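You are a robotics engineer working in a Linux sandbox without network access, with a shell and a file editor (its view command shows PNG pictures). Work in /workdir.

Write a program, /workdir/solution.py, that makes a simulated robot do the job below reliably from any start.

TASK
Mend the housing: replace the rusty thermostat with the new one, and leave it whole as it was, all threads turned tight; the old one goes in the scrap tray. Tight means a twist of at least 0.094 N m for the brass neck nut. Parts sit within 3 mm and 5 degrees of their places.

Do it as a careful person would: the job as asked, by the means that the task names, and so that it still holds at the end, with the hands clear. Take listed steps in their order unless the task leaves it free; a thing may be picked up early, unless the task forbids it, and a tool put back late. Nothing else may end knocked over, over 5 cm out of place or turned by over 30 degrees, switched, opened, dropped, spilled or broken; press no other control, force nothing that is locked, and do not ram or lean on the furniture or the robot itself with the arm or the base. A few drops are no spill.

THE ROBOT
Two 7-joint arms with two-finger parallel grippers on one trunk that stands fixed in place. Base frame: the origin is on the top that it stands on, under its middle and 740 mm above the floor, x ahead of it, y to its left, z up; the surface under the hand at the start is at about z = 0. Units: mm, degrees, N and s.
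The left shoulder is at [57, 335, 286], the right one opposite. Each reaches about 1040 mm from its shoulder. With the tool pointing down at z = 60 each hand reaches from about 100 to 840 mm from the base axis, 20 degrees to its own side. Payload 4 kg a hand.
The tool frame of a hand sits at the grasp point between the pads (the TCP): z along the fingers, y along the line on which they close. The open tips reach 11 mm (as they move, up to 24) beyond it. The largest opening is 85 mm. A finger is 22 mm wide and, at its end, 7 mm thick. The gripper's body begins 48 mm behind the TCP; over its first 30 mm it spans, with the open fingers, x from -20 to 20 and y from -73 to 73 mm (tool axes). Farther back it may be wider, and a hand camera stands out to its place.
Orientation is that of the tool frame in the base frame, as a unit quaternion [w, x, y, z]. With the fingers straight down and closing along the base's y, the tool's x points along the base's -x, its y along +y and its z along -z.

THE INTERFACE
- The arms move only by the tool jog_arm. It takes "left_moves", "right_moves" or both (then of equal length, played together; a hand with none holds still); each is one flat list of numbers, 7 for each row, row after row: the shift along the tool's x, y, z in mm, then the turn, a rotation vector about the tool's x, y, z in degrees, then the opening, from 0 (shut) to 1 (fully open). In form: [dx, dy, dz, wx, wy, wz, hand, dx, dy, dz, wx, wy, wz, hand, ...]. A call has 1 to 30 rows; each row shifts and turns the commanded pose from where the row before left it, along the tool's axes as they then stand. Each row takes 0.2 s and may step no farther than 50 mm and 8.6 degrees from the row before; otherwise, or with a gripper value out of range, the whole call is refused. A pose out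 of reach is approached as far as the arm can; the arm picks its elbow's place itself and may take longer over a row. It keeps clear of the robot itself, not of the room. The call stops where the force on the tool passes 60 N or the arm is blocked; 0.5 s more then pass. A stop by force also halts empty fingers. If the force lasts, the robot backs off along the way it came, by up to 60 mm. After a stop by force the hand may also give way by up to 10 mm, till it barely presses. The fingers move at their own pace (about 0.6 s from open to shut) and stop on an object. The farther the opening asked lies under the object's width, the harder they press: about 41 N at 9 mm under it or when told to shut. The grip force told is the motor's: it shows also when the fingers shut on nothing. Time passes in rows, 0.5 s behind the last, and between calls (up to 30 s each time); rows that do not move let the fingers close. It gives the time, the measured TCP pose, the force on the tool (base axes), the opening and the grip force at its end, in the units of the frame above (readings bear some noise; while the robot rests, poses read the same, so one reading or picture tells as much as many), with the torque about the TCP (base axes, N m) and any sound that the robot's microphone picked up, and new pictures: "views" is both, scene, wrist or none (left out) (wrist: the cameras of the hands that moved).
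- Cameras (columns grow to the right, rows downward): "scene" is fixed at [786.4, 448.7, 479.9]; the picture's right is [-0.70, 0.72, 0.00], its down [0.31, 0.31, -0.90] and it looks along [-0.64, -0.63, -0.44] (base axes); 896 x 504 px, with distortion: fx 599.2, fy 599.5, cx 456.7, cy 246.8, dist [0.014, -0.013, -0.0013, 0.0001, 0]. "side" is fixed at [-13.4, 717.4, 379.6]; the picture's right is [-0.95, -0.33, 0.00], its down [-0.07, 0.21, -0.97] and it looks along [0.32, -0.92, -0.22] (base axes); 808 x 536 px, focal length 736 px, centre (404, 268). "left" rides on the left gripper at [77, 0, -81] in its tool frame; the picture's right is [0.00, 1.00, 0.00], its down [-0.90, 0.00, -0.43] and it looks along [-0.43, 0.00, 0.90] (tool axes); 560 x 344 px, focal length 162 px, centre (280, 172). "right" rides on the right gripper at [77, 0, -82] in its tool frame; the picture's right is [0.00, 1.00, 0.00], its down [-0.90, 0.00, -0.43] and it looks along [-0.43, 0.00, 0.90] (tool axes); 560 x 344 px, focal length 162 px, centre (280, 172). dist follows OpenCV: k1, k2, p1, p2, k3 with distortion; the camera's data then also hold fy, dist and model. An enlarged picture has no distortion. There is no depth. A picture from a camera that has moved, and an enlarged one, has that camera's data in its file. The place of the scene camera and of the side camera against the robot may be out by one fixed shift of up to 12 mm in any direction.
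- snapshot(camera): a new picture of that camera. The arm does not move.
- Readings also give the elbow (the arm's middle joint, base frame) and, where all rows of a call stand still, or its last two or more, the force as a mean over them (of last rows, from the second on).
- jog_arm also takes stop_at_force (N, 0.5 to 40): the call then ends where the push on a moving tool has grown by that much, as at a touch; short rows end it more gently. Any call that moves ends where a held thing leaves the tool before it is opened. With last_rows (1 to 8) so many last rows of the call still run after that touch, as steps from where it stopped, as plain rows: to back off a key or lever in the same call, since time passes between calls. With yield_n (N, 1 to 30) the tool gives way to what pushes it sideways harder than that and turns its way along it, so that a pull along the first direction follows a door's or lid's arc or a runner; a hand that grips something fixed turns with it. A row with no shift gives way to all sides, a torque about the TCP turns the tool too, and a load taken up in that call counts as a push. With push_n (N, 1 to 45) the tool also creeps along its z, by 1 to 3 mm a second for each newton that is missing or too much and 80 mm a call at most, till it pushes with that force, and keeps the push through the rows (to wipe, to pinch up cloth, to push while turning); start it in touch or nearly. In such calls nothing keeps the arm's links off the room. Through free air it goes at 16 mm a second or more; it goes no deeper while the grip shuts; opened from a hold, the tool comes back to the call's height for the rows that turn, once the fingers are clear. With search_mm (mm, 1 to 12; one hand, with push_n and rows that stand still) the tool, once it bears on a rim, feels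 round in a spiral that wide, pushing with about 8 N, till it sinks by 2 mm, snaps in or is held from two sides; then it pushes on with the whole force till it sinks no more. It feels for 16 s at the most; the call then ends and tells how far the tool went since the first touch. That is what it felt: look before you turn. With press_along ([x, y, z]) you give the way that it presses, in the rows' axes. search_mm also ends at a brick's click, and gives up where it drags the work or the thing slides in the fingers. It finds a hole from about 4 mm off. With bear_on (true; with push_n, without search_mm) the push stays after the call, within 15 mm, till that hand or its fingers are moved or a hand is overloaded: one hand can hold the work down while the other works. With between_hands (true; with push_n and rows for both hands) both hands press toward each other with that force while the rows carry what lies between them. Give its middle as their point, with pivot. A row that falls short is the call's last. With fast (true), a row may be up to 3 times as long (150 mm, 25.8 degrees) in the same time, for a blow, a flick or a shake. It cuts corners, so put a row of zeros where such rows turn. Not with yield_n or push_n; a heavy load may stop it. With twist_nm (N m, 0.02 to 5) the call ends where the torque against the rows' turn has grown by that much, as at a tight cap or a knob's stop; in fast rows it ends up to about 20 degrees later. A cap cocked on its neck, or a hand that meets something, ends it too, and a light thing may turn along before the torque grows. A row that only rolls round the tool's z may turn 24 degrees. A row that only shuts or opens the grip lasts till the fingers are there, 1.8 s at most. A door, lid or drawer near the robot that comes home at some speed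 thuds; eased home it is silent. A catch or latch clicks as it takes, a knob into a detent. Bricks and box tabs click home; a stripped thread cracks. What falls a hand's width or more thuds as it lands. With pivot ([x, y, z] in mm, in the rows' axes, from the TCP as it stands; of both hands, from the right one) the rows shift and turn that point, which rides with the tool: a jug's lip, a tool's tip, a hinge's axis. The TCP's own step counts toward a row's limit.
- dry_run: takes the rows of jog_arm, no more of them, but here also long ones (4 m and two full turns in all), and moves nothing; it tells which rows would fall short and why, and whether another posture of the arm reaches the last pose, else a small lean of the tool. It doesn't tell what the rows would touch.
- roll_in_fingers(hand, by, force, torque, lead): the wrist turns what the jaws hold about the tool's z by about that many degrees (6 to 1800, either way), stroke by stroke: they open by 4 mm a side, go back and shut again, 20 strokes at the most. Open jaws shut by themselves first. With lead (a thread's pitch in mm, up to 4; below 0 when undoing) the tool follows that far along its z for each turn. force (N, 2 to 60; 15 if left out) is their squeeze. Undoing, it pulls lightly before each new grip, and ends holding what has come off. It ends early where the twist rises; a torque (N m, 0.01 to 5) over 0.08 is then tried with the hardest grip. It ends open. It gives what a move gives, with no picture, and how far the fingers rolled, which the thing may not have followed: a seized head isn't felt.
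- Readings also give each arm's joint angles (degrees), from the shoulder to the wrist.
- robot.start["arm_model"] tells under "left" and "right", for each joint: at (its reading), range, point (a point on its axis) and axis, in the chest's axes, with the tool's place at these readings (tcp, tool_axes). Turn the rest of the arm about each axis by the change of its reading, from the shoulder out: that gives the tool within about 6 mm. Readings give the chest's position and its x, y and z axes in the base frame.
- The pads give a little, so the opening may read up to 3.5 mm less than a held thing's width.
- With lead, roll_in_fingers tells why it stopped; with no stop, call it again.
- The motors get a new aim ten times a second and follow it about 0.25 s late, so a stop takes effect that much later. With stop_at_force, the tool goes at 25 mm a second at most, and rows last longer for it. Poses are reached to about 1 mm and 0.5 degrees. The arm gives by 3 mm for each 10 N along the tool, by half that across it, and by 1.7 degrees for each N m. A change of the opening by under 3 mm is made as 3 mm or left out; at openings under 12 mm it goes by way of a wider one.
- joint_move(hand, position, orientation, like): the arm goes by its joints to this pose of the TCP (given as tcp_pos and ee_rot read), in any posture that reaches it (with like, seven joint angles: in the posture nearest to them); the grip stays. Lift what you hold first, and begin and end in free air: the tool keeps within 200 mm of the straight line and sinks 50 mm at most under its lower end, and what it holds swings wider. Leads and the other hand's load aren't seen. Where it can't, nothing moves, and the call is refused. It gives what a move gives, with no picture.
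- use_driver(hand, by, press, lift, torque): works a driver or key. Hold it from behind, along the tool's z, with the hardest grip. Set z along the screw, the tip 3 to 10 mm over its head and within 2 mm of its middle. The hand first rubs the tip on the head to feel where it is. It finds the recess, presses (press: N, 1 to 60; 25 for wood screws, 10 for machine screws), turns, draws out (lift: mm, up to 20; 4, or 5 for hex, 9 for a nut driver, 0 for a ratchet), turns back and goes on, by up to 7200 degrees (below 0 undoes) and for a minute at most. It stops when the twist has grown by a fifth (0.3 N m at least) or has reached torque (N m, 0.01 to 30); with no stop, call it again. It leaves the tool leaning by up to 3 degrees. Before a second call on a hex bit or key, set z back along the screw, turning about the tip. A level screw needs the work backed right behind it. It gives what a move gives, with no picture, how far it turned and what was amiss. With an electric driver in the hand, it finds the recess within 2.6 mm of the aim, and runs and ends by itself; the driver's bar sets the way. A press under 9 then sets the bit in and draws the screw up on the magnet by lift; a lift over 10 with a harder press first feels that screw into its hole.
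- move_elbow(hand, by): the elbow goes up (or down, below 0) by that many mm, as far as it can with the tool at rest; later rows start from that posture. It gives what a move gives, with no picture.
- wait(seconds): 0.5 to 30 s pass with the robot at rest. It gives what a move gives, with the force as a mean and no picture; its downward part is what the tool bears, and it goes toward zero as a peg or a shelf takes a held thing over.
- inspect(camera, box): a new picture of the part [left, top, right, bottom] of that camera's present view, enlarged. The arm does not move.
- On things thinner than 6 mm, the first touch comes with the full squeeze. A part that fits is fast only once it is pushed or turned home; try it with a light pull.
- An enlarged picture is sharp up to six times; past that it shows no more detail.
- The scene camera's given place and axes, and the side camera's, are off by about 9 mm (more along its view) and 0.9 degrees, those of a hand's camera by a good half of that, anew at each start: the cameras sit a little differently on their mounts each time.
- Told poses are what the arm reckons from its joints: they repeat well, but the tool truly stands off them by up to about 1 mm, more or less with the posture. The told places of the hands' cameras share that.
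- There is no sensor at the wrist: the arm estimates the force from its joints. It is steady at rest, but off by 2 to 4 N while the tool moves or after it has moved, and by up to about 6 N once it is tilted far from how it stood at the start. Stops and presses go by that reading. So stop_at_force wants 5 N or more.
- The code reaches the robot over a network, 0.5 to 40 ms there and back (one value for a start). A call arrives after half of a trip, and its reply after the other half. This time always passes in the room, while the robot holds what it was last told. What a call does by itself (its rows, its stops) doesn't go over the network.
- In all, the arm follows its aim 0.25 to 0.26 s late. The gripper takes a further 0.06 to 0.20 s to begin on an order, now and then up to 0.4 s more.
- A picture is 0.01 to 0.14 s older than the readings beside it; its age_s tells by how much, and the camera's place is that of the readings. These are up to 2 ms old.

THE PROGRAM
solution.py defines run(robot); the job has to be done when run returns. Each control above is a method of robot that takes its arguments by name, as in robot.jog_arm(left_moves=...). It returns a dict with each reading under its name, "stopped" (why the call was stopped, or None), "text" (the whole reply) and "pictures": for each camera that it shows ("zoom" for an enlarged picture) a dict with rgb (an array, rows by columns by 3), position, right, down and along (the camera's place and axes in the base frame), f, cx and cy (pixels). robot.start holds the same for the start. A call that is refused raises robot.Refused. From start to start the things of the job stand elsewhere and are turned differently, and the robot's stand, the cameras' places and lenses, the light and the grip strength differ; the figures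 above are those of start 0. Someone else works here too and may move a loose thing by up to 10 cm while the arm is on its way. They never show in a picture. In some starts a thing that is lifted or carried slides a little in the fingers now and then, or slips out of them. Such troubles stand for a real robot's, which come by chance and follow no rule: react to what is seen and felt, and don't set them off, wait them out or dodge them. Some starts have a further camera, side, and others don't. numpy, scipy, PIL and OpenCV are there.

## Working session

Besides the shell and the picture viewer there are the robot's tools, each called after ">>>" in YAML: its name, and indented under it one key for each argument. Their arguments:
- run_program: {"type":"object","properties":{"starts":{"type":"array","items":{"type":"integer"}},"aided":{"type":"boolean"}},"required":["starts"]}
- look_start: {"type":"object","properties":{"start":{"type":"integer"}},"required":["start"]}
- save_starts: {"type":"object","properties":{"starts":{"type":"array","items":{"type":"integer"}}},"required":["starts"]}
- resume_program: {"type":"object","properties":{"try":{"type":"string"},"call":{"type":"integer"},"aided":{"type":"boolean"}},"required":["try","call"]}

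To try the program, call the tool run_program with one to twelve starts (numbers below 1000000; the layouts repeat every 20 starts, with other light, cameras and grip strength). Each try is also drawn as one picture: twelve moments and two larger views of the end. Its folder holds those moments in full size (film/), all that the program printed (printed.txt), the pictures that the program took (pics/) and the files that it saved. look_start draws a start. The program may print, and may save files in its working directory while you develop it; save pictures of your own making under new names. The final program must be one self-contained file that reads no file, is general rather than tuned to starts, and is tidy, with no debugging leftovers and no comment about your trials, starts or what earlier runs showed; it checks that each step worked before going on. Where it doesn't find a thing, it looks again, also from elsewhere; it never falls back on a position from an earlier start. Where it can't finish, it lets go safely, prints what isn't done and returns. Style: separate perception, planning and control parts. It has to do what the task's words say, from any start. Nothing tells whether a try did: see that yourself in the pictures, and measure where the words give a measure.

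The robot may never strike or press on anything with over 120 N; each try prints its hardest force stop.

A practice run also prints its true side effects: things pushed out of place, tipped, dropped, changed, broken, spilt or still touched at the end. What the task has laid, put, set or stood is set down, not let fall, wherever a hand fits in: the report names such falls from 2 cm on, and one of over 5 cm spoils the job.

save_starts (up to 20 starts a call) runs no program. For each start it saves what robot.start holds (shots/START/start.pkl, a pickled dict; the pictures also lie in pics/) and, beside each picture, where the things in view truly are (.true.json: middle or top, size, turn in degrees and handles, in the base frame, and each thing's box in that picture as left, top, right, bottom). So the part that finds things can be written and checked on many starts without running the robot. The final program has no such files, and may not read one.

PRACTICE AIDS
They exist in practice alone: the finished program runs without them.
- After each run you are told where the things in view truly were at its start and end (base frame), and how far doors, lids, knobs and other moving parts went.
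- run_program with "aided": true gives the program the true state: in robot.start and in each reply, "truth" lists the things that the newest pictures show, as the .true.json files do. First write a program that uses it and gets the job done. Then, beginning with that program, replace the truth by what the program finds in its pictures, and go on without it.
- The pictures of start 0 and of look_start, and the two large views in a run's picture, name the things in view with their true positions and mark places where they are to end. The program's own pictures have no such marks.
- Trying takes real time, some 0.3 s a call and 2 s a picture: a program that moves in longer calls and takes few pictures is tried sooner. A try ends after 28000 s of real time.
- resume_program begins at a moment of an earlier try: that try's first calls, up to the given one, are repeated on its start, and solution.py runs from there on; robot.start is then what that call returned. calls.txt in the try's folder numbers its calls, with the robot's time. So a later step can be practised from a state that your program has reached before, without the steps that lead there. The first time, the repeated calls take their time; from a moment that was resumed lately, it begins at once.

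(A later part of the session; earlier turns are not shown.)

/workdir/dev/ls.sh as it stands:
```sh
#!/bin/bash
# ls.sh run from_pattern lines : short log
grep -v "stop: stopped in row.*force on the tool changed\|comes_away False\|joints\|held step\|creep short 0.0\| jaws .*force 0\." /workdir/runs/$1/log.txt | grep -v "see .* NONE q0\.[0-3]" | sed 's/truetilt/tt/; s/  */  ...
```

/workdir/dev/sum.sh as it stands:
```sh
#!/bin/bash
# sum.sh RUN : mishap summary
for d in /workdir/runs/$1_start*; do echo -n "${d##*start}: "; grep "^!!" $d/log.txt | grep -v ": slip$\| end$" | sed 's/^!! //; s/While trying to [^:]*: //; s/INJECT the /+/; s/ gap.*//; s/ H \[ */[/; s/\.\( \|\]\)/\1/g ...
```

```bash
cd /workdir && dev/sum.sh 023
```

```text
400: 314s +second nut[-135 89 124];373s +outlet neck[30 73 113];500s +rusty th[211 127 129];539s +new th[-57 165 130];577s +outlet neck[15 119 42];577s outlet neck has left fingers;769s +second nut[-124 79 104];950s first nut: 0.33 -0.1;980s second nut: 0.31 0.4;986s The housing is mended.;
401: 173s +first nut[150 -2 107];355s +outlet neck[-0 0 95];355s outlet neck has left fingers;399s +rusty th[164 97 130];511s +new th[-125 120 50];511s new th has left fingers;585s nofollow;774s +second nut[-44 119 44];774s second nut has left fingers;957s first nut: 0.18 -0.2;986s second nut: 0.32 0.2;993s The housing is mended.;
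402: 178s +first nut[74 1 108];338s +second nut[-150 43 75];385s +outlet neck[-155 39 113];433s +rusty th[1 -0 80];433s rusty th has left fingers;474s +new th[-51 117 129];646s nofollow;834s +second nut[-56 -0 104];925s nofollow;1132s first nut: 0.34 -0.0;1162s second nut: 0.46 0.2;1169s The housing is mended.;
404: 172s +first nut[126 0 108];350s +second nut[-47 37 148];428s +outlet neck[39 73 113];536s stopped in row 19 (left hand): arm was blocked (arm near other ar;593s fingers did not close well on outlet neck;625s MET outlet neck;657s fingers did not close well on outlet neck;686s fingers did not close well on outlet neck;722s fingers did not close well on outlet neck;749s MET outlet neck;786s MET outlet neck;814s fingers did not close well on outlet neck;821s Not done: take outlet neck off; put rusty th in scrap tray; fit n;
405: 315s +second nut[-95 -3 117];432s +outlet neck[-56 -1 113];721s outlet neck is not to be seen;1031s +new th[-67 134 129];1072s +outlet neck[-136 5 107];1194s +first nut[60 118 43];1194s first nut has left fingers;1536s first nut: 0.33 -0.5;1564s second nut: 0.32 0.0;1572s The housing is mended.;
406: 240s +first nut[131 -0 108];450s +rusty th[81 50 129];567s +new th[-245 78 133];607s outlet neck has left fingers;806s +second nut[-92 22 104];1007s first nut: 0.41 0.1;1037s second nut: 0.44 0.3;1044s The housing is mended.;
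409: 179s +first nut[61 80 109];190s MET first nut;390s +outlet neck[-29 108 111];533s outlet neck has left fingers;568s stopped in row 5 (left hand): held thing left tool;652s +rusty th[142 80 129];690s new th has left fingers;709s +new th[-90 15 129];785s nofollow;1132s first nut: 0.35 -0.2;1161s second nut: 0.33 0.2;1169s The housing is mended.;
412: 173s +first nut[151 -2 86];329s +second nut[-44 97 147];369s MET second nut;394s MET second nut;420s MET second nut;445s MET second nut;466s MET second nut;506s MET second nut;537s MET second nut;595s MET second nut;612s MET second nut;617s Not done: take second nut off; take outlet neck off; put rusty th;
414: 313s +second nut[-150 -2 43];374s +rusty th[-0 -1 84];374s rusty th has left fingers;456s +first nut[151 -3 49];456s first nut has left fingers;625s +second nut[-123 -4 103];808s first nut: 0.23 -0.3;837s second nut: 0.19 0.1;845s The housing is mended.;
416: 323s +second nut[-73 12 116];374s +outlet neck[32 147 72];427s +rusty th[204 125 119];467s +new th[-227 121 133];680s +second nut[-55 0 104];927s first nut: 0.21 0.0;956s second nut: 0.16 0.6;962s The housing is mended.;
417: 310s +second nut[-44 118 136];357s +outlet neck[1 20 113];445s +outlet neck[45 147 43];445s outlet neck has left fingers;493s +first nut[93 0 104];526s nofollow;737s +second nut[-44 76 127];919s first nut: 0.29 -0.5;948s second nut: 0.33 -0.5;955s The housing is mended.;
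419: 174s +first nut[92 -2 107];462s +new th[-15 123 55];462s new th has left fingers;502s +outlet neck[85 -9 107];551s MET outlet neck;598s left hand did not get where it was sent;603s left hand did not get where it was sent;608s left hand did not get where it was sent;613s left hand did not get where it was sent;617s left hand did not get where it was sent;622s left hand did not get where it was sent;627s left hand did not get where it was sent;632s left hand did not get where it was sent;633s Not done: fit outlet neck; screw first nut on; screw second nut o;
```

```bash
cd /workdir && ls runs | tail -3 && wc -l solution.py; dev/ls.sh 023_start412 'INJECT the second' 200 | grep -v "go l.*gap 8[45]\|^[0-9]* v.*see nut" | head -30; echo; dev/ls.sh 023_start419 'INJECT the neck' 40 200 | grep -v "go l.*lean 0 gap 8[45]" | head -24
```

```text
023_start416
023_start417
023_start419
1803 solution.py
!! 329s v33 INJECT the second nut H [-44. 97. 147.] gap 0.0
!! 329s v33 While trying to take the second nut off: slip
333 leads [[295, 62, 12]]
346 v44 fallen nut ok q0.84 [294 62 18] yaw 179 tilt 90 err [ 0 0 -0] 29 tt 90
346 choose_grip left drawback 108 [299 62 39] yaw -0 lean 30 width 14
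355 choose_grip left drawback 108 [299 61 38] yaw -1 lean 30 width 14
365 go l [325 61 83] yaw -0 lean 30 gap 25 j [ 22 46 -17 94 -6 66 147]
369 creep short 4 l [301 61 43] yaw -0 lean 30 gap 25 j [ 24 48 -16 99 -6 58 148]
!! 369s v47 While trying to take the second nut off: the hand met something on its way to the second nut
372 choose_grip left drawback 133 [299 61 38] yaw 179 lean 30 width 14
387 choose_grip left drawback 133 [299 61 38] yaw 179 lean 30 width 14
390 go l [326 61 84] yaw 179 lean 30 gap 24 j [ 30 44 -4 95 -15 67 -24]
394 creep short 4 l [301 61 43] yaw 179 lean 30 gap 24 j [ 31 47 -4 100 -15 60 -23]
!! 394s v49 While trying to take the second nut off: the hand met something on its way to the second nut
396 choose_grip left drawback 108 [299 61 38] yaw -1 lean 30 width 14
405 choose_grip left drawback 108 [299 61 38] yaw -1 lean 30 width 14
416 go l [325 62 84] yaw -0 lean 30 gap 25 j [ 24 45 -13 94 -8 66 150]
420 creep short 4 l [301 61 43] yaw -0 lean 30 gap 25 j [ 25 48 -14 99 -8 58 149]
!! 420s v51 While trying to take the second nut off: the hand met something on its way to the second nut
422 choose_grip left drawback 133 [299 61 38] yaw 179 lean 30 width 14
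438 choose_grip left drawback 133 [299 62 39] yaw 180 lean 30 width 14
442 go l [325 62 84] yaw 179 lean 30 gap 25 j [ 21 46 -18 95 -5 66 -33]
445 creep short 4 l [301 61 42] yaw 179 lean 30 gap 25 j [ 23 49 -18 100 -5 58 -33]
!! 445s v53 While trying to take the second nut off: the hand met something on its way to the second nut
448 choose_grip left drawback 117 [294. 67 39] yaw 90 lean 30 width 14
456 choose_grip left drawback 117 [293 67 38] yaw 89 lean 30 width 14
463 go l [294 94 83] yaw 89 lean 30 gap 24 j [-17 38 -49 141 15 0 53]
466 creep short 13 l [294 75 49] yaw 89 lean 30 gap 24 j [ -6 43 -40 141 15 -9 53]
!! 466s v55 While trying to take the second nut off: the hand met something on its way to the second nut
478 choose_grip left drawback 89 [293 62 38] yaw -1 lean 15 width 14

!! 502s v74 INJECT the neck H [ 85. -9. 107.] gap 0.0
!! 502s v74 While trying to fit the neck: slip
506 leads [[578, -23, 12], [60, 218, 0], [45, 48, 0], [389, -83, 23]]
521 v82 fallen neck ok q0.71 [568 -28 44] yaw -52 tilt 122 err [-1. 1 -0] -152 tt 121
521 choose_grip left drawback 91 [585 -29 49] yaw 174 lean 15 width 48.3
541 v84 see neck ok q0.64 [567 -28 44] yaw -51 tilt 122 err [-1 1 -1. ] -151 tt 121
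541 choose_grip left drawback 91 [585 -30. 49] yaw 174 lean 15 width 48.3
548 go l [602 -31 118] yaw 174 lean 15 gap 67 j [ 30 80 -31 1 24 112 -27]
551 creep short 36 l [593 -31 85] yaw 174 lean 15 gap 67 j [ 27 74 -26 21 17 99 -31]
!! 551s v85 While trying to fit the neck: the hand met something on its way to the outlet neck
554 choose_grip left drawback 102 [581 -29 50. ] yaw 174 lean 0 width 48.3
562 v86 see neck NONE q0.41 [567 -36 42] yaw -105 tilt 118 err [-1 0 -1] 174 tt 122
562 leads [[530, -29, 12]]
562 v90 see neck NONE q0.59 [469 -57 94] yaw 25 tilt 1 err [-127 -17 96] -54 tt 122
574 v92 fallen neck NONE q0.29 [520 -17. 47] yaw 51 tilt 120 err [-100 11 2] -28 tt 122
591 go l [430. 60 340] yaw 89 lean 0 gap 14 j [ 28 21 -12 75 4 84 50]
591 leads [[-23, 6, 0], [572, -37, 12]]
591 v95 see neck ok q0.63 [428 -32 67] yaw -0 tilt 2 err [-166 7 70] -80 tt 122
591 v96 see neck NONE q0.40 [427 -33 94] yaw 179 tilt 2 err [-167 6 96] 99 tt 122
598 NOTE ["left hand out of reach, approached as far as the arm can: row 15 (row 15: the arm would meet the robot's body; short by 20 mm and 2 degrees)"]
!! 598s v98 While trying to fit the neck: the left hand did not get where it was sent
598 leads [[-9, 23, 0], [338, -88, 12], [617, 113, 16]]
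598 v104 see neck NONE q0.53 [651 109 26] yaw 152 tilt 0 err [ 55 149 28] 72 tt 122
603 NOTE ["left hand out of reach, approached as far as the arm can: row 3 (row 3: the arm would meet the robot's body; short by 27 mm and 5 degrees)"]
```

```bash
cd /workdir && dev/ls.sh 023_start404 'INJECT the neck' 200 170 | grep -v "go l.*lean 0 gap 8[45]" | head -48
```

```text
!! 428s v60 INJECT the neck H [ 39. 73. 113.] gap 0.0
!! 428s v60 While trying to take the neck off: slip
434 go l [310 20 339] yaw 0 lean 0 gap 14 j [ 37 13 -17 86 4 81 125]
434 leads [[313, 11, 12], [175, -40, 23], [89, 334, 0], [92, -328, 0]]
434 v63 see neck ok q0.61 [217. 20 66] yaw -89 tilt 3 err [-117. 7 51. ] 3 tt 89
434 v64 see neck NONE q0.42 [214 19 94] yaw 89 tilt 0 err [-118 6 78] -177 tt 89
434 v66 see neck NONE q0.41 [191. 0 35] yaw -62 tilt 2 err [-140 -13. 19] 30 tt 89
434 v67 see neck NONE q0.43 [ 70 324 9] yaw 83 tilt 0 err [-263 309 -5] 176 tt 89
434 v68 see neck NONE q0.45 [ 72 -323 9] yaw 98 tilt 0 err [-260 -336 -5] -168 tt 89
452 v69 fallen neck NONE q0.43 [302 23 42. ] yaw 39 tilt 115 err [-59 11 -18] 132 tt 89
472 go l [310 20 340] yaw 0 lean 0 gap 13 j [ 33 13 -24 86 5 82 124]
472 leads [[315, 7, 12], [173, -38, 23], [89, 332, 0], [90, -326, 0]]
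472 v72 see neck ok q0.63 [217. 20 65] yaw -89 tilt 3 err [-117. 8 50] 3 tt 89
472 v76 see neck NONE q0.42 [ 69. 331 10] yaw 84 tilt 0 err [-264 316 -5] 177 tt 89
472 v77 see neck NONE q0.43 [ 70 -329 10] yaw 98 tilt 2 err [-262 -342 -5] -168 tt 89
488 v78 fallen neck NONE q0.53 [164 -14 70] yaw 145 tilt 105 err [-138. -28 14] -121 tt 89
507 v80 fallen neck ok q0.57 [217 20 65] yaw 89 tilt 1 err [-115 7 49] -177 tt 89
527 go l [290 210 280] yaw 180 lean 0 gap 14 j [ 20 -4 -6 116 -1 68 -26]
527 leads [[-13, -411, 0], [299, -3, 12], [93, 335, 0]]
527 v83 see neck NONE q0.48 [221 29 75] yaw -88 tilt 1 err [-111 14 59] 4 tt 89
536 NOTE ['left hand out of reach, approached as far as the arm can: row 19 (row 19: the arm would meet the other arm; short by 16 mm and 1 degrees)']
536 stop: stopped in row 19 (left hand): the arm was blocked (arm near the other arm); the commanded pose is now the mea
!! 536s v87 While trying to take the neck off: stopped in row 19 (left hand): the arm was blocked (arm near the other arm)
541 go l [311 22 340] yaw 0 lean 0 gap 13 j [ 18 16 -44 86 12 82 117]
541 leads [[313, 9, 12], [177, -42, 23], [91, 334, 0], [94, -326, 0]]
541 v90 see neck ok q0.64 [217 21. 65] yaw -89 tilt 3 err [-116 7 50. ] 3 tt 89
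541 v91 see neck NONE q0.42 [215 20 92] yaw 89 tilt 2 err [-118 7 77] -177 tt 89
541 v94 see neck NONE q0.47 [ 71. 324 10. ] yaw 83 tilt 1 err [-261 311. -5] 176 tt 89
541 v95 see neck NONE q0.50 [ 74. -320 10] yaw 99 tilt 0 err [-259 -334 -4] -167 tt 89
560 v96 fallen neck ok q0.64 [291 16 47] yaw -0 tilt 91 err [-73 4 0] 92 tt 89
560 choose_grip left drawback 71 [275 17 61] yaw -3 lean 0 width 48.3
580 v98 see neck ok q0.58 [291 17 47] yaw 1 tilt 91 err [-72 4 -0] 94 tt 89
580 choose_grip left drawback 72 [275 17 60] yaw -3 lean 0 width 48.3
588 go l [275 17 122] yaw -2 lean 0 gap 67 j [ 36 27 -26 114 17 42 111]
593 jaws 0 gap 0 force 24.5
!! 593s v99 While trying to take the neck off: the fingers did not close well on the outlet neck
600 go l [311 21. 339] yaw 0 lean 0 gap 14 j [ 28 14 -30 86 7 82 122]
600 choose_grip left drawback 90 [279 17 60] yaw -3 lean 15 width 48.3
610 go l [276 20 149] yaw -135 lean 1 gap 85 j [ 54 21 0 113 0 46 -98]
614 v101 see neck ok q0.61 [291 17 47] yaw 0 tilt 91 err [-72 4 -0] 93 tt 89
614 choose_grip left drawback 90 [279 17 60] yaw -3 lean 15 width 48.3
623 go l [295 16 122] yaw -2 lean 15 gap 67 j [ 43 32 -3 102 -10 57 144]
625 creep short 41 l [289 13 100] yaw -2 lean 15 gap 67 j [ 42 34 -4 105 -10 52 144]
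!! 625s v102 While trying to take the neck off: the hand met something on its way to the outlet neck
631 go l [310 21. 339] yaw 0 lean 0 gap 14 j [ 46 12 -5 87 1 81 128]
631 choose_grip left drawback 60 [271 18. 60] yaw -3 lean 15 width 48.3
644 v104 see neck ok q0.59 [291 17 46] yaw 1 tilt 91 err [-72 4 -0] 94 tt 89
644 choose_grip left drawback 60 [271 18. 60] yaw -3 lean 15 width 48.3
```

```bash
cd /workdir && wc -l src/* && cat src/h_job.py
```

```text
  101 src/a_geometry.py
  193 src/b_things.py
  191 src/c_engine.py
  103 src/d_find.py
  298 src/e_plan.py
  172 src/f_hand.py
  374 src/g_worker.py
  241 src/h_job.py
 1673 total
# ---------------------------------------------------------------- the job

STROKES = round((THREAD_START - NUT_SEAT) / PITCH * 6)


def get_ready(worker):
    bench = worker.bench
    for hand in worker.hands:
        if hand is not worker.hand:
            worker.park(hand)
    bench.furnish(worker.find_housing())
    bench.furnish(worker.calibrate(bench.housing.pose))
    worker.survey_board()
    for item in (bench.tray, bench.new):
        worker.find(item)


def look_at_stud(worker, nut, stud):
    """Brings the hand over a stud and measures the nut on it; returns the heading at mid-stroke."""
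    bench = worker.bench
    place = bench.on_stud(stud, THREAD_START + NUT.grip + 28).p
    worker.use(min(worker.hands, key=lambda hand: (hand is not worker.hand) + strain(
        hand.side, pointing_down(place, easy_yaw(hand.side, place))) // UNREACHABLE * 2))
    middle = stroke_middle(worker.hand.side, bench.housing.pose, stud)
    worker.go(pointing_down(place, middle), NUT.opening)
    worker.track_housing()
    view = worker.hand.look(bench.on_stud(stud, NUT_SEAT + 3).p, 20)
    nut.pose = recognise_on_stud(bench.on_stud(stud, NUT_SEAT), view)
    if not nut.pose:
        raise Mishap(f"{nut} is not on its stud")
    return middle


def grip_on_stud(worker, nut, stud, lead=0):
    """Grips the nut on a stud by those flats that are nearest to lead degrees past mid-stroke."""
    middle = look_at_stud(worker, nut, stud)
    yaw = wrap(nut.pose.yaw + 90, middle + lead, 60)
    place = nut.pose.p + [0, 0, NUT.grip]
    worker.grip(nut, pointing_down(place, yaw), NUT.width)
    return Spanner(worker.hand, place, yaw, middle)


def strokes_to_top(nut):
    return round((THREAD_START - nut.pose.p[2]) / PITCH * 6)


def stud_of(worker, nut):
    """The stud that a nut sits on; None if it is held or lies elsewhere."""
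    if worker.load is nut:
        return None
    worker.find(nut)
    return worker.bench.stud_under(nut.pose)


def take_nut_off(worker, nut):
    stud = stud_of(worker, nut)
    if stud:
        spanner = grip_on_stud(worker, nut, stud)
        spanner.finish_stroke(1)
        spanner.strokes(1, min(strokes_to_top(nut), STROKES) - 5)
        for _ in range(16):
            if spanner.comes_away():
                break
            spanner.strokes(1, 1)
        else:
            raise Mishap(f"{nut} does not come off")
        worker.take_up(nut, worker.hand.aim @ NUT.holds()[0].inverse(), 15)
    worker.pick(nut)
    worker.lay_aside()


def take_neck_off(worker):
    if not worker.load:
        worker.survey_board()
    worker.pick(worker.bench.neck)
    worker.lay_aside()


def in_tray(bench):
    return (abs(bench.tray.pose.inverse() @ bench.old.pose.p) < [50, 40, 33]).all()


def place_in_tray(worker):
    """The easiest pose for the old thermostat on the tray's floor."""
    tray = worker.bench.tray.pose
    options = []
    for offset in box(span(26, 13), span(16, 16), [4 + OLD_THERMOSTAT.foot]):
        cost, pose = worker.easiest_turn(Pose.level(tray @ offset, tray.yaw), 45)
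        options.append((cost + 0.3 * length(offset[:2]), pose))
    cost, pose = cheapest(options)
    if cost > UNREACHABLE:
        raise Mishap("the scrap tray is out of reach")
    return pose


def track_tray(worker):
    """Measures the tray from where the hand is, or else looks for it; returns whether it was in its place."""
    tray = worker.bench.tray
    pose = tray.pose = worker.examine(tray, tray.pose, 10, turn=8, tilt=0.5)
    worker.find(tray)
    return pose is not None


def scrap_old_thermostat(worker):
    bench = worker.bench
    worker.find(bench.tray)
    if worker.missed and bench.old.pose and in_tray(bench):
        return
    worker.pick(bench.old, bench.tray.pose.raised(4 + OLD_THERMOSTAT.foot))
    worker.go(worker.tool_for(place_in_tray(worker)).raised(45))
    if not track_tray(worker):
        raise Mishap("the scrap tray is not where it was")
    worker.set_down(place_in_tray(worker))
    track_tray(worker)
    if not in_tray(bench):
        raise Mishap(f"{bench.old} is not in the tray")


def check_scrap(worker):
    """Makes sure that the old thermostat is still in the tray."""
    bench = worker.bench
    if not worker.load:
        next(worker.stations())
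        for item in (bench.tray, bench.old):
            item.pose = item.pose and worker.examine(item, item.pose, 10, turn=15)
            worker.find(item)
    if worker.load or not in_tray(bench):
        scrap_old_thermostat(worker)


def sits_in(bench, item, height):
    off = bench.housing.pose.raised(height).inverse() @ item.pose
    return length(off.p[:2]) < 2.6 and abs(off.p[2]) < 1.8 and off.tilt < 2.5


def fit_part(worker, item, height, depth, rim):
    bench = worker.bench
    worker.pick(item, bench.housing.pose.raised(height))
    _, goal = worker.easiest_turn(bench.housing.pose.raised(height), item.thing.period)
    worker.fit_in(bench.housing.pose.inverse() @ goal, depth, rim)
    worker.release()
    worker.track_housing()
    if not sits_in(bench, item, height):
        raise Mishap(f"{item} does not sit right")


def start_thread(worker, nut, stud):
    """Puts a nut on its stud and turns it back, then forth, until a pull shows that it has caught."""
    bench = worker.bench
    worker.pick(nut, bench.on_stud(stud, THREAD_START))
    hand = worker.hand
    middle = stroke_middle(hand.side, bench.housing.pose, stud)
    upright = pointing_down((0, 0, 0), middle) @ worker.held
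    worker.fit_in(bench.housing.pose.inverse() @ bench.on_stud(stud, THREAD_START, upright.yaw), 2.5, 2.5)
    for _ in range(3):
        axis = hand.aim @ worker.held
        turns = [*np.arange(10, 31, 20), *np.arange(10, -31, -20)]
        start = wrap(hand.aim.yaw, middle) - middle
        hand.work([(worker.tool_for(axis.raised(-1.2) @ Pose.level((0, 0, 0), turn - start)), SHUT) for turn in turns])
        hand.work([(hand.aim.raised(1), SHUT)])
        spanner = Spanner(hand, [*axis.p[:2], THREAD_START + NUT.grip - 0.2], middle - 30, middle)
        if not spanner.comes_away():
            nut.pose, worker.load = bench.on_stud(stud, THREAD_START), None
            return spanner
        hand.creep(hand.aim.raised(-12), 6)
        hand.feel_for_hole()
    raise Mishap(f"{nut} does not catch its thread")


def screw_nut_on(worker, nut, stud):
    if stud_of(worker, nut) == stud:
        spanner = grip_on_stud(worker, nut, stud)
        if spanner.comes_away():
            worker.take_up(nut, nut.pose.raised(4), 15)
            raise Mishap(f"{nut} had not caught its thread")
        spanner.finish_stroke(-1)
        spanner.strokes(-1, STROKES - strokes_to_top(nut) - 8)
    else:
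        spanner = start_thread(worker, nut, stud)
        spanner.strokes(-1, STROKES - 3)
    spanner.turn_home(0.45)
    nut.pose = worker.bench.on_stud(stud, NUT_SEAT)
    worker.hand.jaws(NUT.opening)
    worker.hand.rise(35)


def tighten_nut(worker, nut, stud):
    spanner = grip_on_stud(worker, nut, stud, lead=10)
    spanner.turn_home(0.8)
    twist = spanner.holding_twist()
    worker.hand.rise(35)
    look_at_stud(worker, nut, stud)
    print(f"{nut}: {twist:.2f} N m, {nut.pose.p[2] - NUT_SEAT:.1f} mm above its seat")
    if twist < TIGHT or nut.pose.p[2] > NUT_SEAT + 1.5:
        raise Mishap(f"{nut} is not tight on its seat")


def steps(bench):
    """The job: what each step is called, the function that does it, and its arguments."""
    nuts = list(zip(bench.nuts, STUDS))
    return [("find the housing, the tray and the new thermostat", get_ready, ()),
            *[(f"take {nut} off", take_nut_off, (nut,)) for nut in bench.nuts],
            ("take the outlet neck off", take_neck_off, ()),
            ("put the rusty thermostat in the scrap tray", scrap_old_thermostat, ()),
            ("fit the new thermostat", fit_part, (bench.new, THERMOSTAT_SEAT, 29, 4)),
            ("fit the outlet neck", fit_part, (bench.neck, NECK_SEAT, 20, 20)),
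            *[(f"screw {nut} on", screw_nut_on, (nut, stud)) for nut, stud in nuts],
            *[(f"tighten {nut}", tighten_nut, (nut, stud)) for nut, stud in nuts],
            ("see that the rusty thermostat is in the scrap tray", check_scrap, ())]


def persist(worker, name, step, arguments, tries=10):
    """Does a step, and gets clear and does it again after each mishap; False if it never works."""
    for attempt in range(tries):
        try:
            if attempt:
                worker.recover()
            if attempt % 3 == 2 and worker.load:
                worker.lay_aside()
            step(worker, *arguments)
            return True
        except (Mishap, worker.hand.robot.Refused) as mishap:
            print(f"While trying to {name}: {mishap}")
    return False


def withdraw(worker):
    """Sets down what is still held, and takes the hand up and away."""
    worker.recover()
    if worker.load:
        worker.lay_aside()
    worker.climb(worker.hand)


def run(robot):
    worker = Worker(robot)
    remaining = steps(worker.bench)
    while remaining and persist(worker, *remaining[0]):
        del remaining[0]
    persist(worker, "get the hand clear", withdraw, ())
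    print("Not done: " + "; ".join(name for name, _, _ in remaining) if remaining else "The housing is mended.")
```

```bash
cd /workdir && cat src/g_worker.py
```

```text
class Worker:
    """Looks and handles with one hand at a time, and keeps the bench's record up to date."""

    def __init__(self, robot):
        self.hands = [Hand(robot, side) for side in OUTWARD]
        self.hand, self.bench = self.hands[0], Bench()
        self.load = None    # the item in the fingers
        self.held = None    # its pose in the tool's frame
        self.width = None   # the gap between the fingers when they took it
        self.missed = []    # the tool's poses in the grips that have failed since the last good one

    # ---- getting about

    def boxes(self, opening=SHUT):
        if self.load:
            return hand_boxes(self.width, self.held @ self.load.thing.bulk)
        return hand_boxes(opening)

    def way_to(self, goal, opening=SHUT):
        hand, bench = self.hand, self.bench
        return route(hand.side, hand.aim, goal, self.boxes(max(opening, hand.gap)), bench.obstacles(self.load),
                     bench.skyline(self.load), 24 if self.load else 44)

    def go(self, goal, opening=None):
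        hand = self.hand
        opening = hand.opening if opening is None or self.load else opening
        hand.fly(self.way_to(goal, opening), opening)
        hand.lift_elbow()
        if goal.tilt > 160 and hand.is_twisted():
            self.park(hand)
            hand.fly(self.way_to(goal, opening), opening)

    def effort(self, tool, boxes, cloud, hand=None):
        """What speaks against taking a hand to a pose."""
        side = (hand or self.hand).side
        rolling = 0.02 * abs(roll(side, tool) - roll(side, self.hand.aim))
        return hardship(side, tool, boxes, cloud) + (rolling if side == self.hand.side else 50)

    def climb(self, hand):
        """Goes up above everything, or as far as the arm can."""
        way = line(hand.aim, hand.aim.raised(CRUISE + 20 - hand.aim.p[2]), 30)
        hand.play([(within_reach(hand.side, pose) if pose.p[2] > 160 else pose, hand.opening) for pose in way])
        hand.aim = hand.pose

    def park(self, hand):
        place = np.array([260, 550 * OUTWARD[hand.side], CRUISE + 20])
        self.climb(hand)
        hand.unwind(pointing_down(place, easy_yaw(hand.side, place)))

    def use(self, hand):
        if hand is not self.hand:
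            self.park(self.hand)
            self.hand = hand
        if hand.mount is CAMERA:
            self.calibrate(self.bench.housing.pose)

    # ---- looking

    def look(self, point=None, radius=0.0):
        """A view, with what the load and the housing's flange cover in it marked as hidden."""
        view, housing = self.hand.look(point, radius), self.bench.housing.pose
        if self.load:
            view.hide(view.tool @ self.held @ self.load.thing.bulk)
        if housing and point is not None and point[2] < 50:
            view.hide(housing @ np.vstack([flange(55), flange(65)]))
        return view

    def find_housing(self):
        """The housing's rough pose, from high above the table."""
        hand = self.hand
        self.climb(hand)
        for x, y in ((330, 40), (470, -20), (420, 220), (330, -150), (560, 100)):
            station = np.array([x, y, CRUISE])
            hand.unwind(pointing_down(station, easy_yaw(hand.side, station) - 125 * OUTWARD[hand.side]))
            hand.jaws(CHECK_GAP)
            view = hand.look()
            for pixel in Chart(view, Pose([450, 0, PLATE_TOP]), 400, 550).patches(HOUSING, USUAL_WOOD)[:4]:
                guess = Pose(view.on_level(pixel, PLATE_TOP) - [0, 0, PLATE_TOP])
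                pose = recognise(HOUSING, guess, [hand.look(guess.p, 170)], 65, rise=6, tilt=0.7, doubt=0.12)
                if pose:
                    return Pose.level([*pose.p[:2], 0], pose.yaw)
        raise Mishap("the housing is not to be seen")

    def calibrate(self, housing):
        """Finds how the camera sits on the hand, from the housing and the fingers; returns the housing's pose."""
        hand, sightings = self.hand, []
        stations = [(0, 70, 300, -110)] + [(0, 0, 195, turn) for turn in range(-120, 121, 60)] + [(-60, 40, 270, 30)]
        for x, y, z, turn in stations:
            place = housing @ [x, y, z]
            tool = pointing_down(place, easy_yaw(hand.side, place) + turn * OUTWARD[hand.side])
            self.go(within_reach(hand.side, tool, 20), CHECK_GAP)
            view = hand.look(housing @ [0, 0, PLATE_TOP], 120)
            pose = recognise(HOUSING, housing, [view], 25, turn=4, rise=10, tilt=1)
            if pose:
                sightings.append((view, pose))
        while len(sightings) >= 4:
            mount, housing, errors = calibrate(sightings)
            if errors.max() < 0.9:
                hand.mount = mount
                view = hand.look(hand.pose @ [11, 0, 5], 22)
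                fingers = recognise_fingers(view)
                if fingers:
                    hand.mount, housing, _ = calibrate(sightings, (view, fingers))
                return housing
            del sightings[errors.argmax()]
        raise Mishap("the views of the housing do not agree")

    def stations(self):
        """Takes the hand to one place after another from which it overlooks the board."""
        board, side = self.bench.board, self.hand.side
        for x, y, z in ((0, 20, 340), (-190, 0, 280), (190, 0, 280), (0, -120, 300), (0, 60, 300)):
            turns = (90, 270, 0, 180) if y < 50 else (270, 0, 180, 90)
            tools = [within_reach(side, pointing_down(board @ [x, y, z], board.yaw + turn), 30) for turn in turns]
            self.go(next(tool for tool in tools if abs(roll(side, tool)) < 150), 14)
            yield self.look()

    def survey_board(self):
        """Notes the board's colour, and where it is bare."""
        chart = Chart(next(self.stations()), self.bench.board.raised(BOARD_TOP), 300, 150)
        self.bench.wood = chart.commonest_tint()
        self.bench.clutter = chart.clutter(self.bench.wood)

    def examine(self, item, guess, loose, **options):
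        view = self.look(guess.p, 0.55 * item.thing.size + loose + 8)
        return self.bench.vetted(item, recognise(item.thing, guess, [view], loose, **options))

    def look_round(self, thing, ground):
        """Two close views of a place, if possible from the side that faces away from the housing."""
        side, cloud, views = self.hand.side, self.bench.obstacles(), []
        outward = bearing(self.bench.housing.pose.p - ground)
        for way in (1, -1):
            options = []
            for turn, rise in itertools.product((45, 80, 10, 120), range(0, 121, 20)):
                place = ground + [0, 0, 60 + 0.6 * thing.size + rise]
                tool = within_reach(side, pointing_down(place, outward + way * turn), 15)
                options.append((self.effort(tool, hand_boxes(OPEN), cloud) + (abs(turn - 45) + rise) / 5, tool))
            self.go(cheapest(options)[1], OPEN)
            views.append(self.look(ground + [0, 0, thing.size / 4], 0.85 * thing.size + 14))
        return views

    def leads(self, item, view):
        """Points on the ground over which a view shows something of an item's colour and size."""
        bench, thing = self.bench, item.thing
        for bulk in bench.lookalikes(item):
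            view.hide(bulk)
        parts = bench.board @ box([-170, 170], [-130, 70], [BOARD_TOP]) if thing is NUT else []
        chart = Chart(view, bench.board @ Pose([0, -65, BOARD_TOP + thing.foot]), 440, 225,
                      [self.hand.look(part, 120) for part in parts])
        return [bench.ground(view, pixel, thing.foot) for pixel in chart.patches(thing, bench.wood)[:4]]

    def search(self, item):
        """Looks for an item from where the hand is, and then from elsewhere; closely, if it isn't upright."""
        thing, seen = item.thing, []
        loose, seats = thing.size / 4 + 6, self.bench.free_seats(item)
        for count, view in enumerate(itertools.chain([self.look()], self.stations())):
            leads = self.leads(item, view)
            for guess in seats + [Pose(ground).raised(thing.foot) for ground in leads]:
                pose = self.examine(item, guess, loose, rise=4)
                if pose:
                    return pose
            leads = leads[:count + 1] + [seat.p - [0, 0, thing.foot] for seat in seats[:1] if count]
            for ground in leads if thing.lies and not self.load else []:
                if all(length(ground - other) > loose / 2 for other in seen):
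                    seen.append(ground)
                    pose = recognise_fallen(thing, ground, self.look_round(thing, ground), 0.8 * loose)
                    if self.bench.vetted(item, pose):
                        return pose
        raise Mishap(f"{item} is not to be seen")

    def find(self, item):
        item.pose = item.pose or self.search(item)

    def track_housing(self):
        """Measures the housing from where the hand is; what is on it moves with it."""
        bench = self.bench
        known = bench.housing.pose
        guess = Pose.level([*known.p[:2], 0], known.yaw)
        view = self.look(guess @ [0, 0, PLATE_TOP], 120)
        pose = recognise(HOUSING, guess, [view], 5, turn=2, rise=0.7, tilt=0.15)
        bench.move_housing(pose or self.search(bench.housing))
        if not pose:
            raise Mishap("the housing had to be found again")

    # ---- taking things up

    def choose_grip(self, item, goal, hands):
        """The easiest grip on an item, with a mind to its goal: its drawback, tool pose, width and hand."""
        thing, cloud, options = item.thing, self.bench.obstacles(item), []
        for hand, (drawback, tool, width) in itertools.product(hands, grips(thing, item.pose)):
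            effort = self.effort(tool, hand_boxes(width + thing.spare), cloud, hand)
            onward = min(strain(hand.side, goal @ Pose.turn([0, 0, turn]) @ item.pose.inverse() @ tool)
                         for turn in range(0, 360, thing.period)) if goal and not drawback else 0
            misses = sum(length(tool.step_to(missed)) < 12 for missed in self.missed)
            if effort < UNREACHABLE:
                options.append((drawback + effort + onward / 50 + 30 * misses ** 3, drawback, tool, width, hand))
        if not options:
            raise Mishap(f"{item} is out of reach")
        return cheapest(options)[1:]

    def hover(self, item, tool, opening):
        """Goes to where the fingers point at their grip from just above the item."""
        rise = max(max(item.bulk[:, 2].max(), LOW_THINGS) + ROOM + 26 - tool.p[2], 30)
        self.go(tool.nudged([0, 0, rise / tool.R[2, 2], 0, 0, 0]), opening)

    def locate(self, item, goal):
        """Brings the open hand over an item and measures it; returns the tool's pose and the width for its grip."""
        thing = item.thing
        for _ in range(4):
            self.find(item)
            drawback, tool, width, hand = self.choose_grip(item, goal, self.hands)
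            self.use(hand)
            if drawback:
                ground = np.r_[item.bulk.mean(0)[:2], item.bulk[:, 2].min()]
                item.pose = recognise(thing, item.pose, self.look_round(thing, ground), 8, turn=15, doubt=-0.08)
                if item.pose:
                    _, tool, width, _ = self.choose_grip(item, goal, [hand])
                    self.hover(item, tool, width + thing.spare)
                    return tool, width
                continue
            self.hover(item, tool, thing.opening)
            item.pose = self.examine(item, item.pose, 12, rise=4)
            if item.pose:
                seen = min((item.pose @ hold for hold in thing.holds()), key=lambda pose: length(tool.step_to(pose)))
                if length(tool.step_to(seen)) < 6:
                    return seen, width
        raise Mishap(f"{item} does not stay in view")

    def grip(self, item, tool, width):
        """Comes down along the tool's axis with a light touch, and shuts the fingers on an item."""
        hand = self.hand
        back = (tool.inverse() @ hand.aim.p)[2]
        self.missed.append(tool)
        hand.fly(line(hand.aim, tool.nudged([0, 0, back, 0, 0, 0]), 20))
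        if hand.creep(tool, 7, stride=5) > 2:
            raise Mishap(f"the hand met something on its way to {item}")
        hand.jaws(SHUT)
        if abs(hand.gap - width) > (1.3 if width == item.thing.width else 2.5):
            raise Mishap(f"the fingers did not close well on {item}")
        self.missed.clear()

    def take_up(self, item, pose, height):
        """Lifts the item that the fingers have closed on."""
        hand = self.hand
        self.load, self.held, self.width = item, hand.aim.inverse() @ pose, hand.gap
        if hand.creep(hand.aim.raised(height), 20, stride=5) > height / 2 and hand.gap > self.width - 3:
            hand.jaws(self.width + item.thing.spare)
            self.load = None
            raise Mishap(f"{item} does not come free")
        self.check_hold()

    def pick(self, item, goal=None):
        """Gets an item into its plain hold; one that can't be taken so is first set upright on the board."""
        for _ in range(8):
            if self.load is not item:
                self.grip(item, *self.locate(item, goal))
                self.take_up(item, item.pose, 30)
            if not is_askew(item.thing, self.held):
                return
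            self.lay_aside()
        raise Mishap(f"{item} does not stay upright")

    def still_holds(self):
        if self.load and self.hand.gap < self.width - 3:
            self.load.pose, self.load = None, None
        return self.load is not None

    def check_hold(self):
        """Makes sure that the load is in the fingers, and measures how it sits there."""
        item = self.load
        if not self.still_holds():
            raise Mishap(f"{item} has left the fingers")
        view = self.hand.look(self.hand.pose @ self.held.p, 0.5 * item.thing.size + 10)
        held = recognise_held(item.thing, self.held, view)
        if held:
            self.held = held
        elif not is_askew(item.thing, self.held):
            raise Mishap(f"it is not clear how {item} sits in the fingers")

    # ---- putting things down

    def tool_for(self, pose):
        return pose @ self.held.inverse()

    def easiest(self, goals, cloud):
        """The cost and pose of the easiest among some poses for the load."""
        boxes = self.boxes()
        return cheapest([(self.effort(self.tool_for(goal), boxes, cloud), goal) for goal in goals])

    def easiest_turn(self, goal, step):
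        turned = [goal @ Pose.turn([0, 0, turn]) for turn in range(0, 360, step)]
        return self.easiest(turned, self.bench.obstacles(self.load, self.bench.housing))

    def lower(self, goal):
        """Lowers the load from above its goal until it bears; returns how far above the goal that was."""
        hand, tool = self.hand, self.tool_for(goal)
        hand.fly(line(hand.aim, tool.raised(hand.aim.p[2] - tool.p[2]), 10))
        high = hand.creep(tool.raised(-14), 6) - 14
        item = self.load
        if not self.still_holds():
            raise Mishap(f"{item} has left the fingers")
        return high

    def release(self):
        """Lets go, rises, and looks where the item has come to rest."""
        hand, item = self.hand, self.load
        item.pose = hand.pose @ self.held
        hand.jaws(self.width + item.thing.spare)
        self.load = None
        hand.rise(35)
        item.pose = self.examine(item, item.pose, 6, turn=15)
        self.find(item)

    def set_down(self, goal):
        self.go(self.tool_for(goal).raised(25))
        self.check_hold()
        if not -13 < self.lower(goal) < (11 if is_askew(self.load.thing, self.held) else 6):
            self.bench.clutter = np.vstack([self.bench.clutter, goal.p])
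            raise Mishap(f"{self.load} did not touch down where it should")
        self.release()

    def lay_aside(self):
        """Sets the load down on a bare part of the board."""
        bench, thing, side = self.bench, self.load.thing, self.hand.side
        cloud, step = bench.obstacles(self.load), thing.period
        if is_askew(thing, self.held):
            cloud, step = np.vstack([cloud, bench.clutter[::7] + [0, 0, 26]]), 360 if thing is NECK else 45
        best = (UNREACHABLE, None)
        for cost, spot in free_spots(bench, self.load, self.hand.aim.p):
            if cost > best[0]:
                break
            effort, goal = self.easiest([set_on(spot @ Pose.turn([0, 0, turn]), thing, self.held, self.boxes())
                                         for turn in range(0, 360, step)], cloud)
            if cost + effort < best[0] and all(strain(side, within_reach(side, pose, 12)) < UNREACHABLE
                                               for pose in self.way_to(self.tool_for(goal).raised(25))[1:]):
                best = (cost + effort, goal)
        if not best[1]:
            raise Mishap(f"there is no room for {self.load}")
        self.set_down(best[1])

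    def fit_in(self, seat, depth, rim):
        """Lowers the load into a seat, given in the housing's frame, and keeps hold of it.

        It is clear of the housing at depth above the seat, and would bear on a rim at rim above it.
        """
        hand, bench = self.hand, self.bench
        self.go(self.tool_for(bench.housing.pose @ seat).raised(depth + ROOM))
        self.track_housing()
        self.check_hold()
        if is_askew(self.load.thing, self.held):
            raise Mishap(f"{self.load} has slid in the fingers")
        goal = bench.housing.pose @ seat
        high = self.lower(goal)
        if high > rim / 2:
            before = self.held
            self.check_hold()
            high += (hand.pose @ self.held.p - hand.pose @ before.p)[2]
        if rim / 2 < high < depth + 3:
            hand.feel_for_hole()
            high = (hand.pose @ self.held.p - goal.p)[2]
        if not -4 < high < max(rim / 2, 2):
            raise Mishap(f"{self.load} does not go into its place")

    def recover(self):
        """Gets clear after a mishap: with the load, if it is still held."""
        hand = self.hand
        if not self.still_holds() and hand.opening == SHUT:
            hand.play([(hand.aim, min(hand.gap + 12, OPEN))])
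        if hand.aim.p[2] < 200:
            hand.creep(within_reach(hand.side, hand.aim.raised(25 if self.load else 60)), 25, stride=5)
            hand.aim = hand.pose
        if hand.is_twisted():
            self.park(hand)
```

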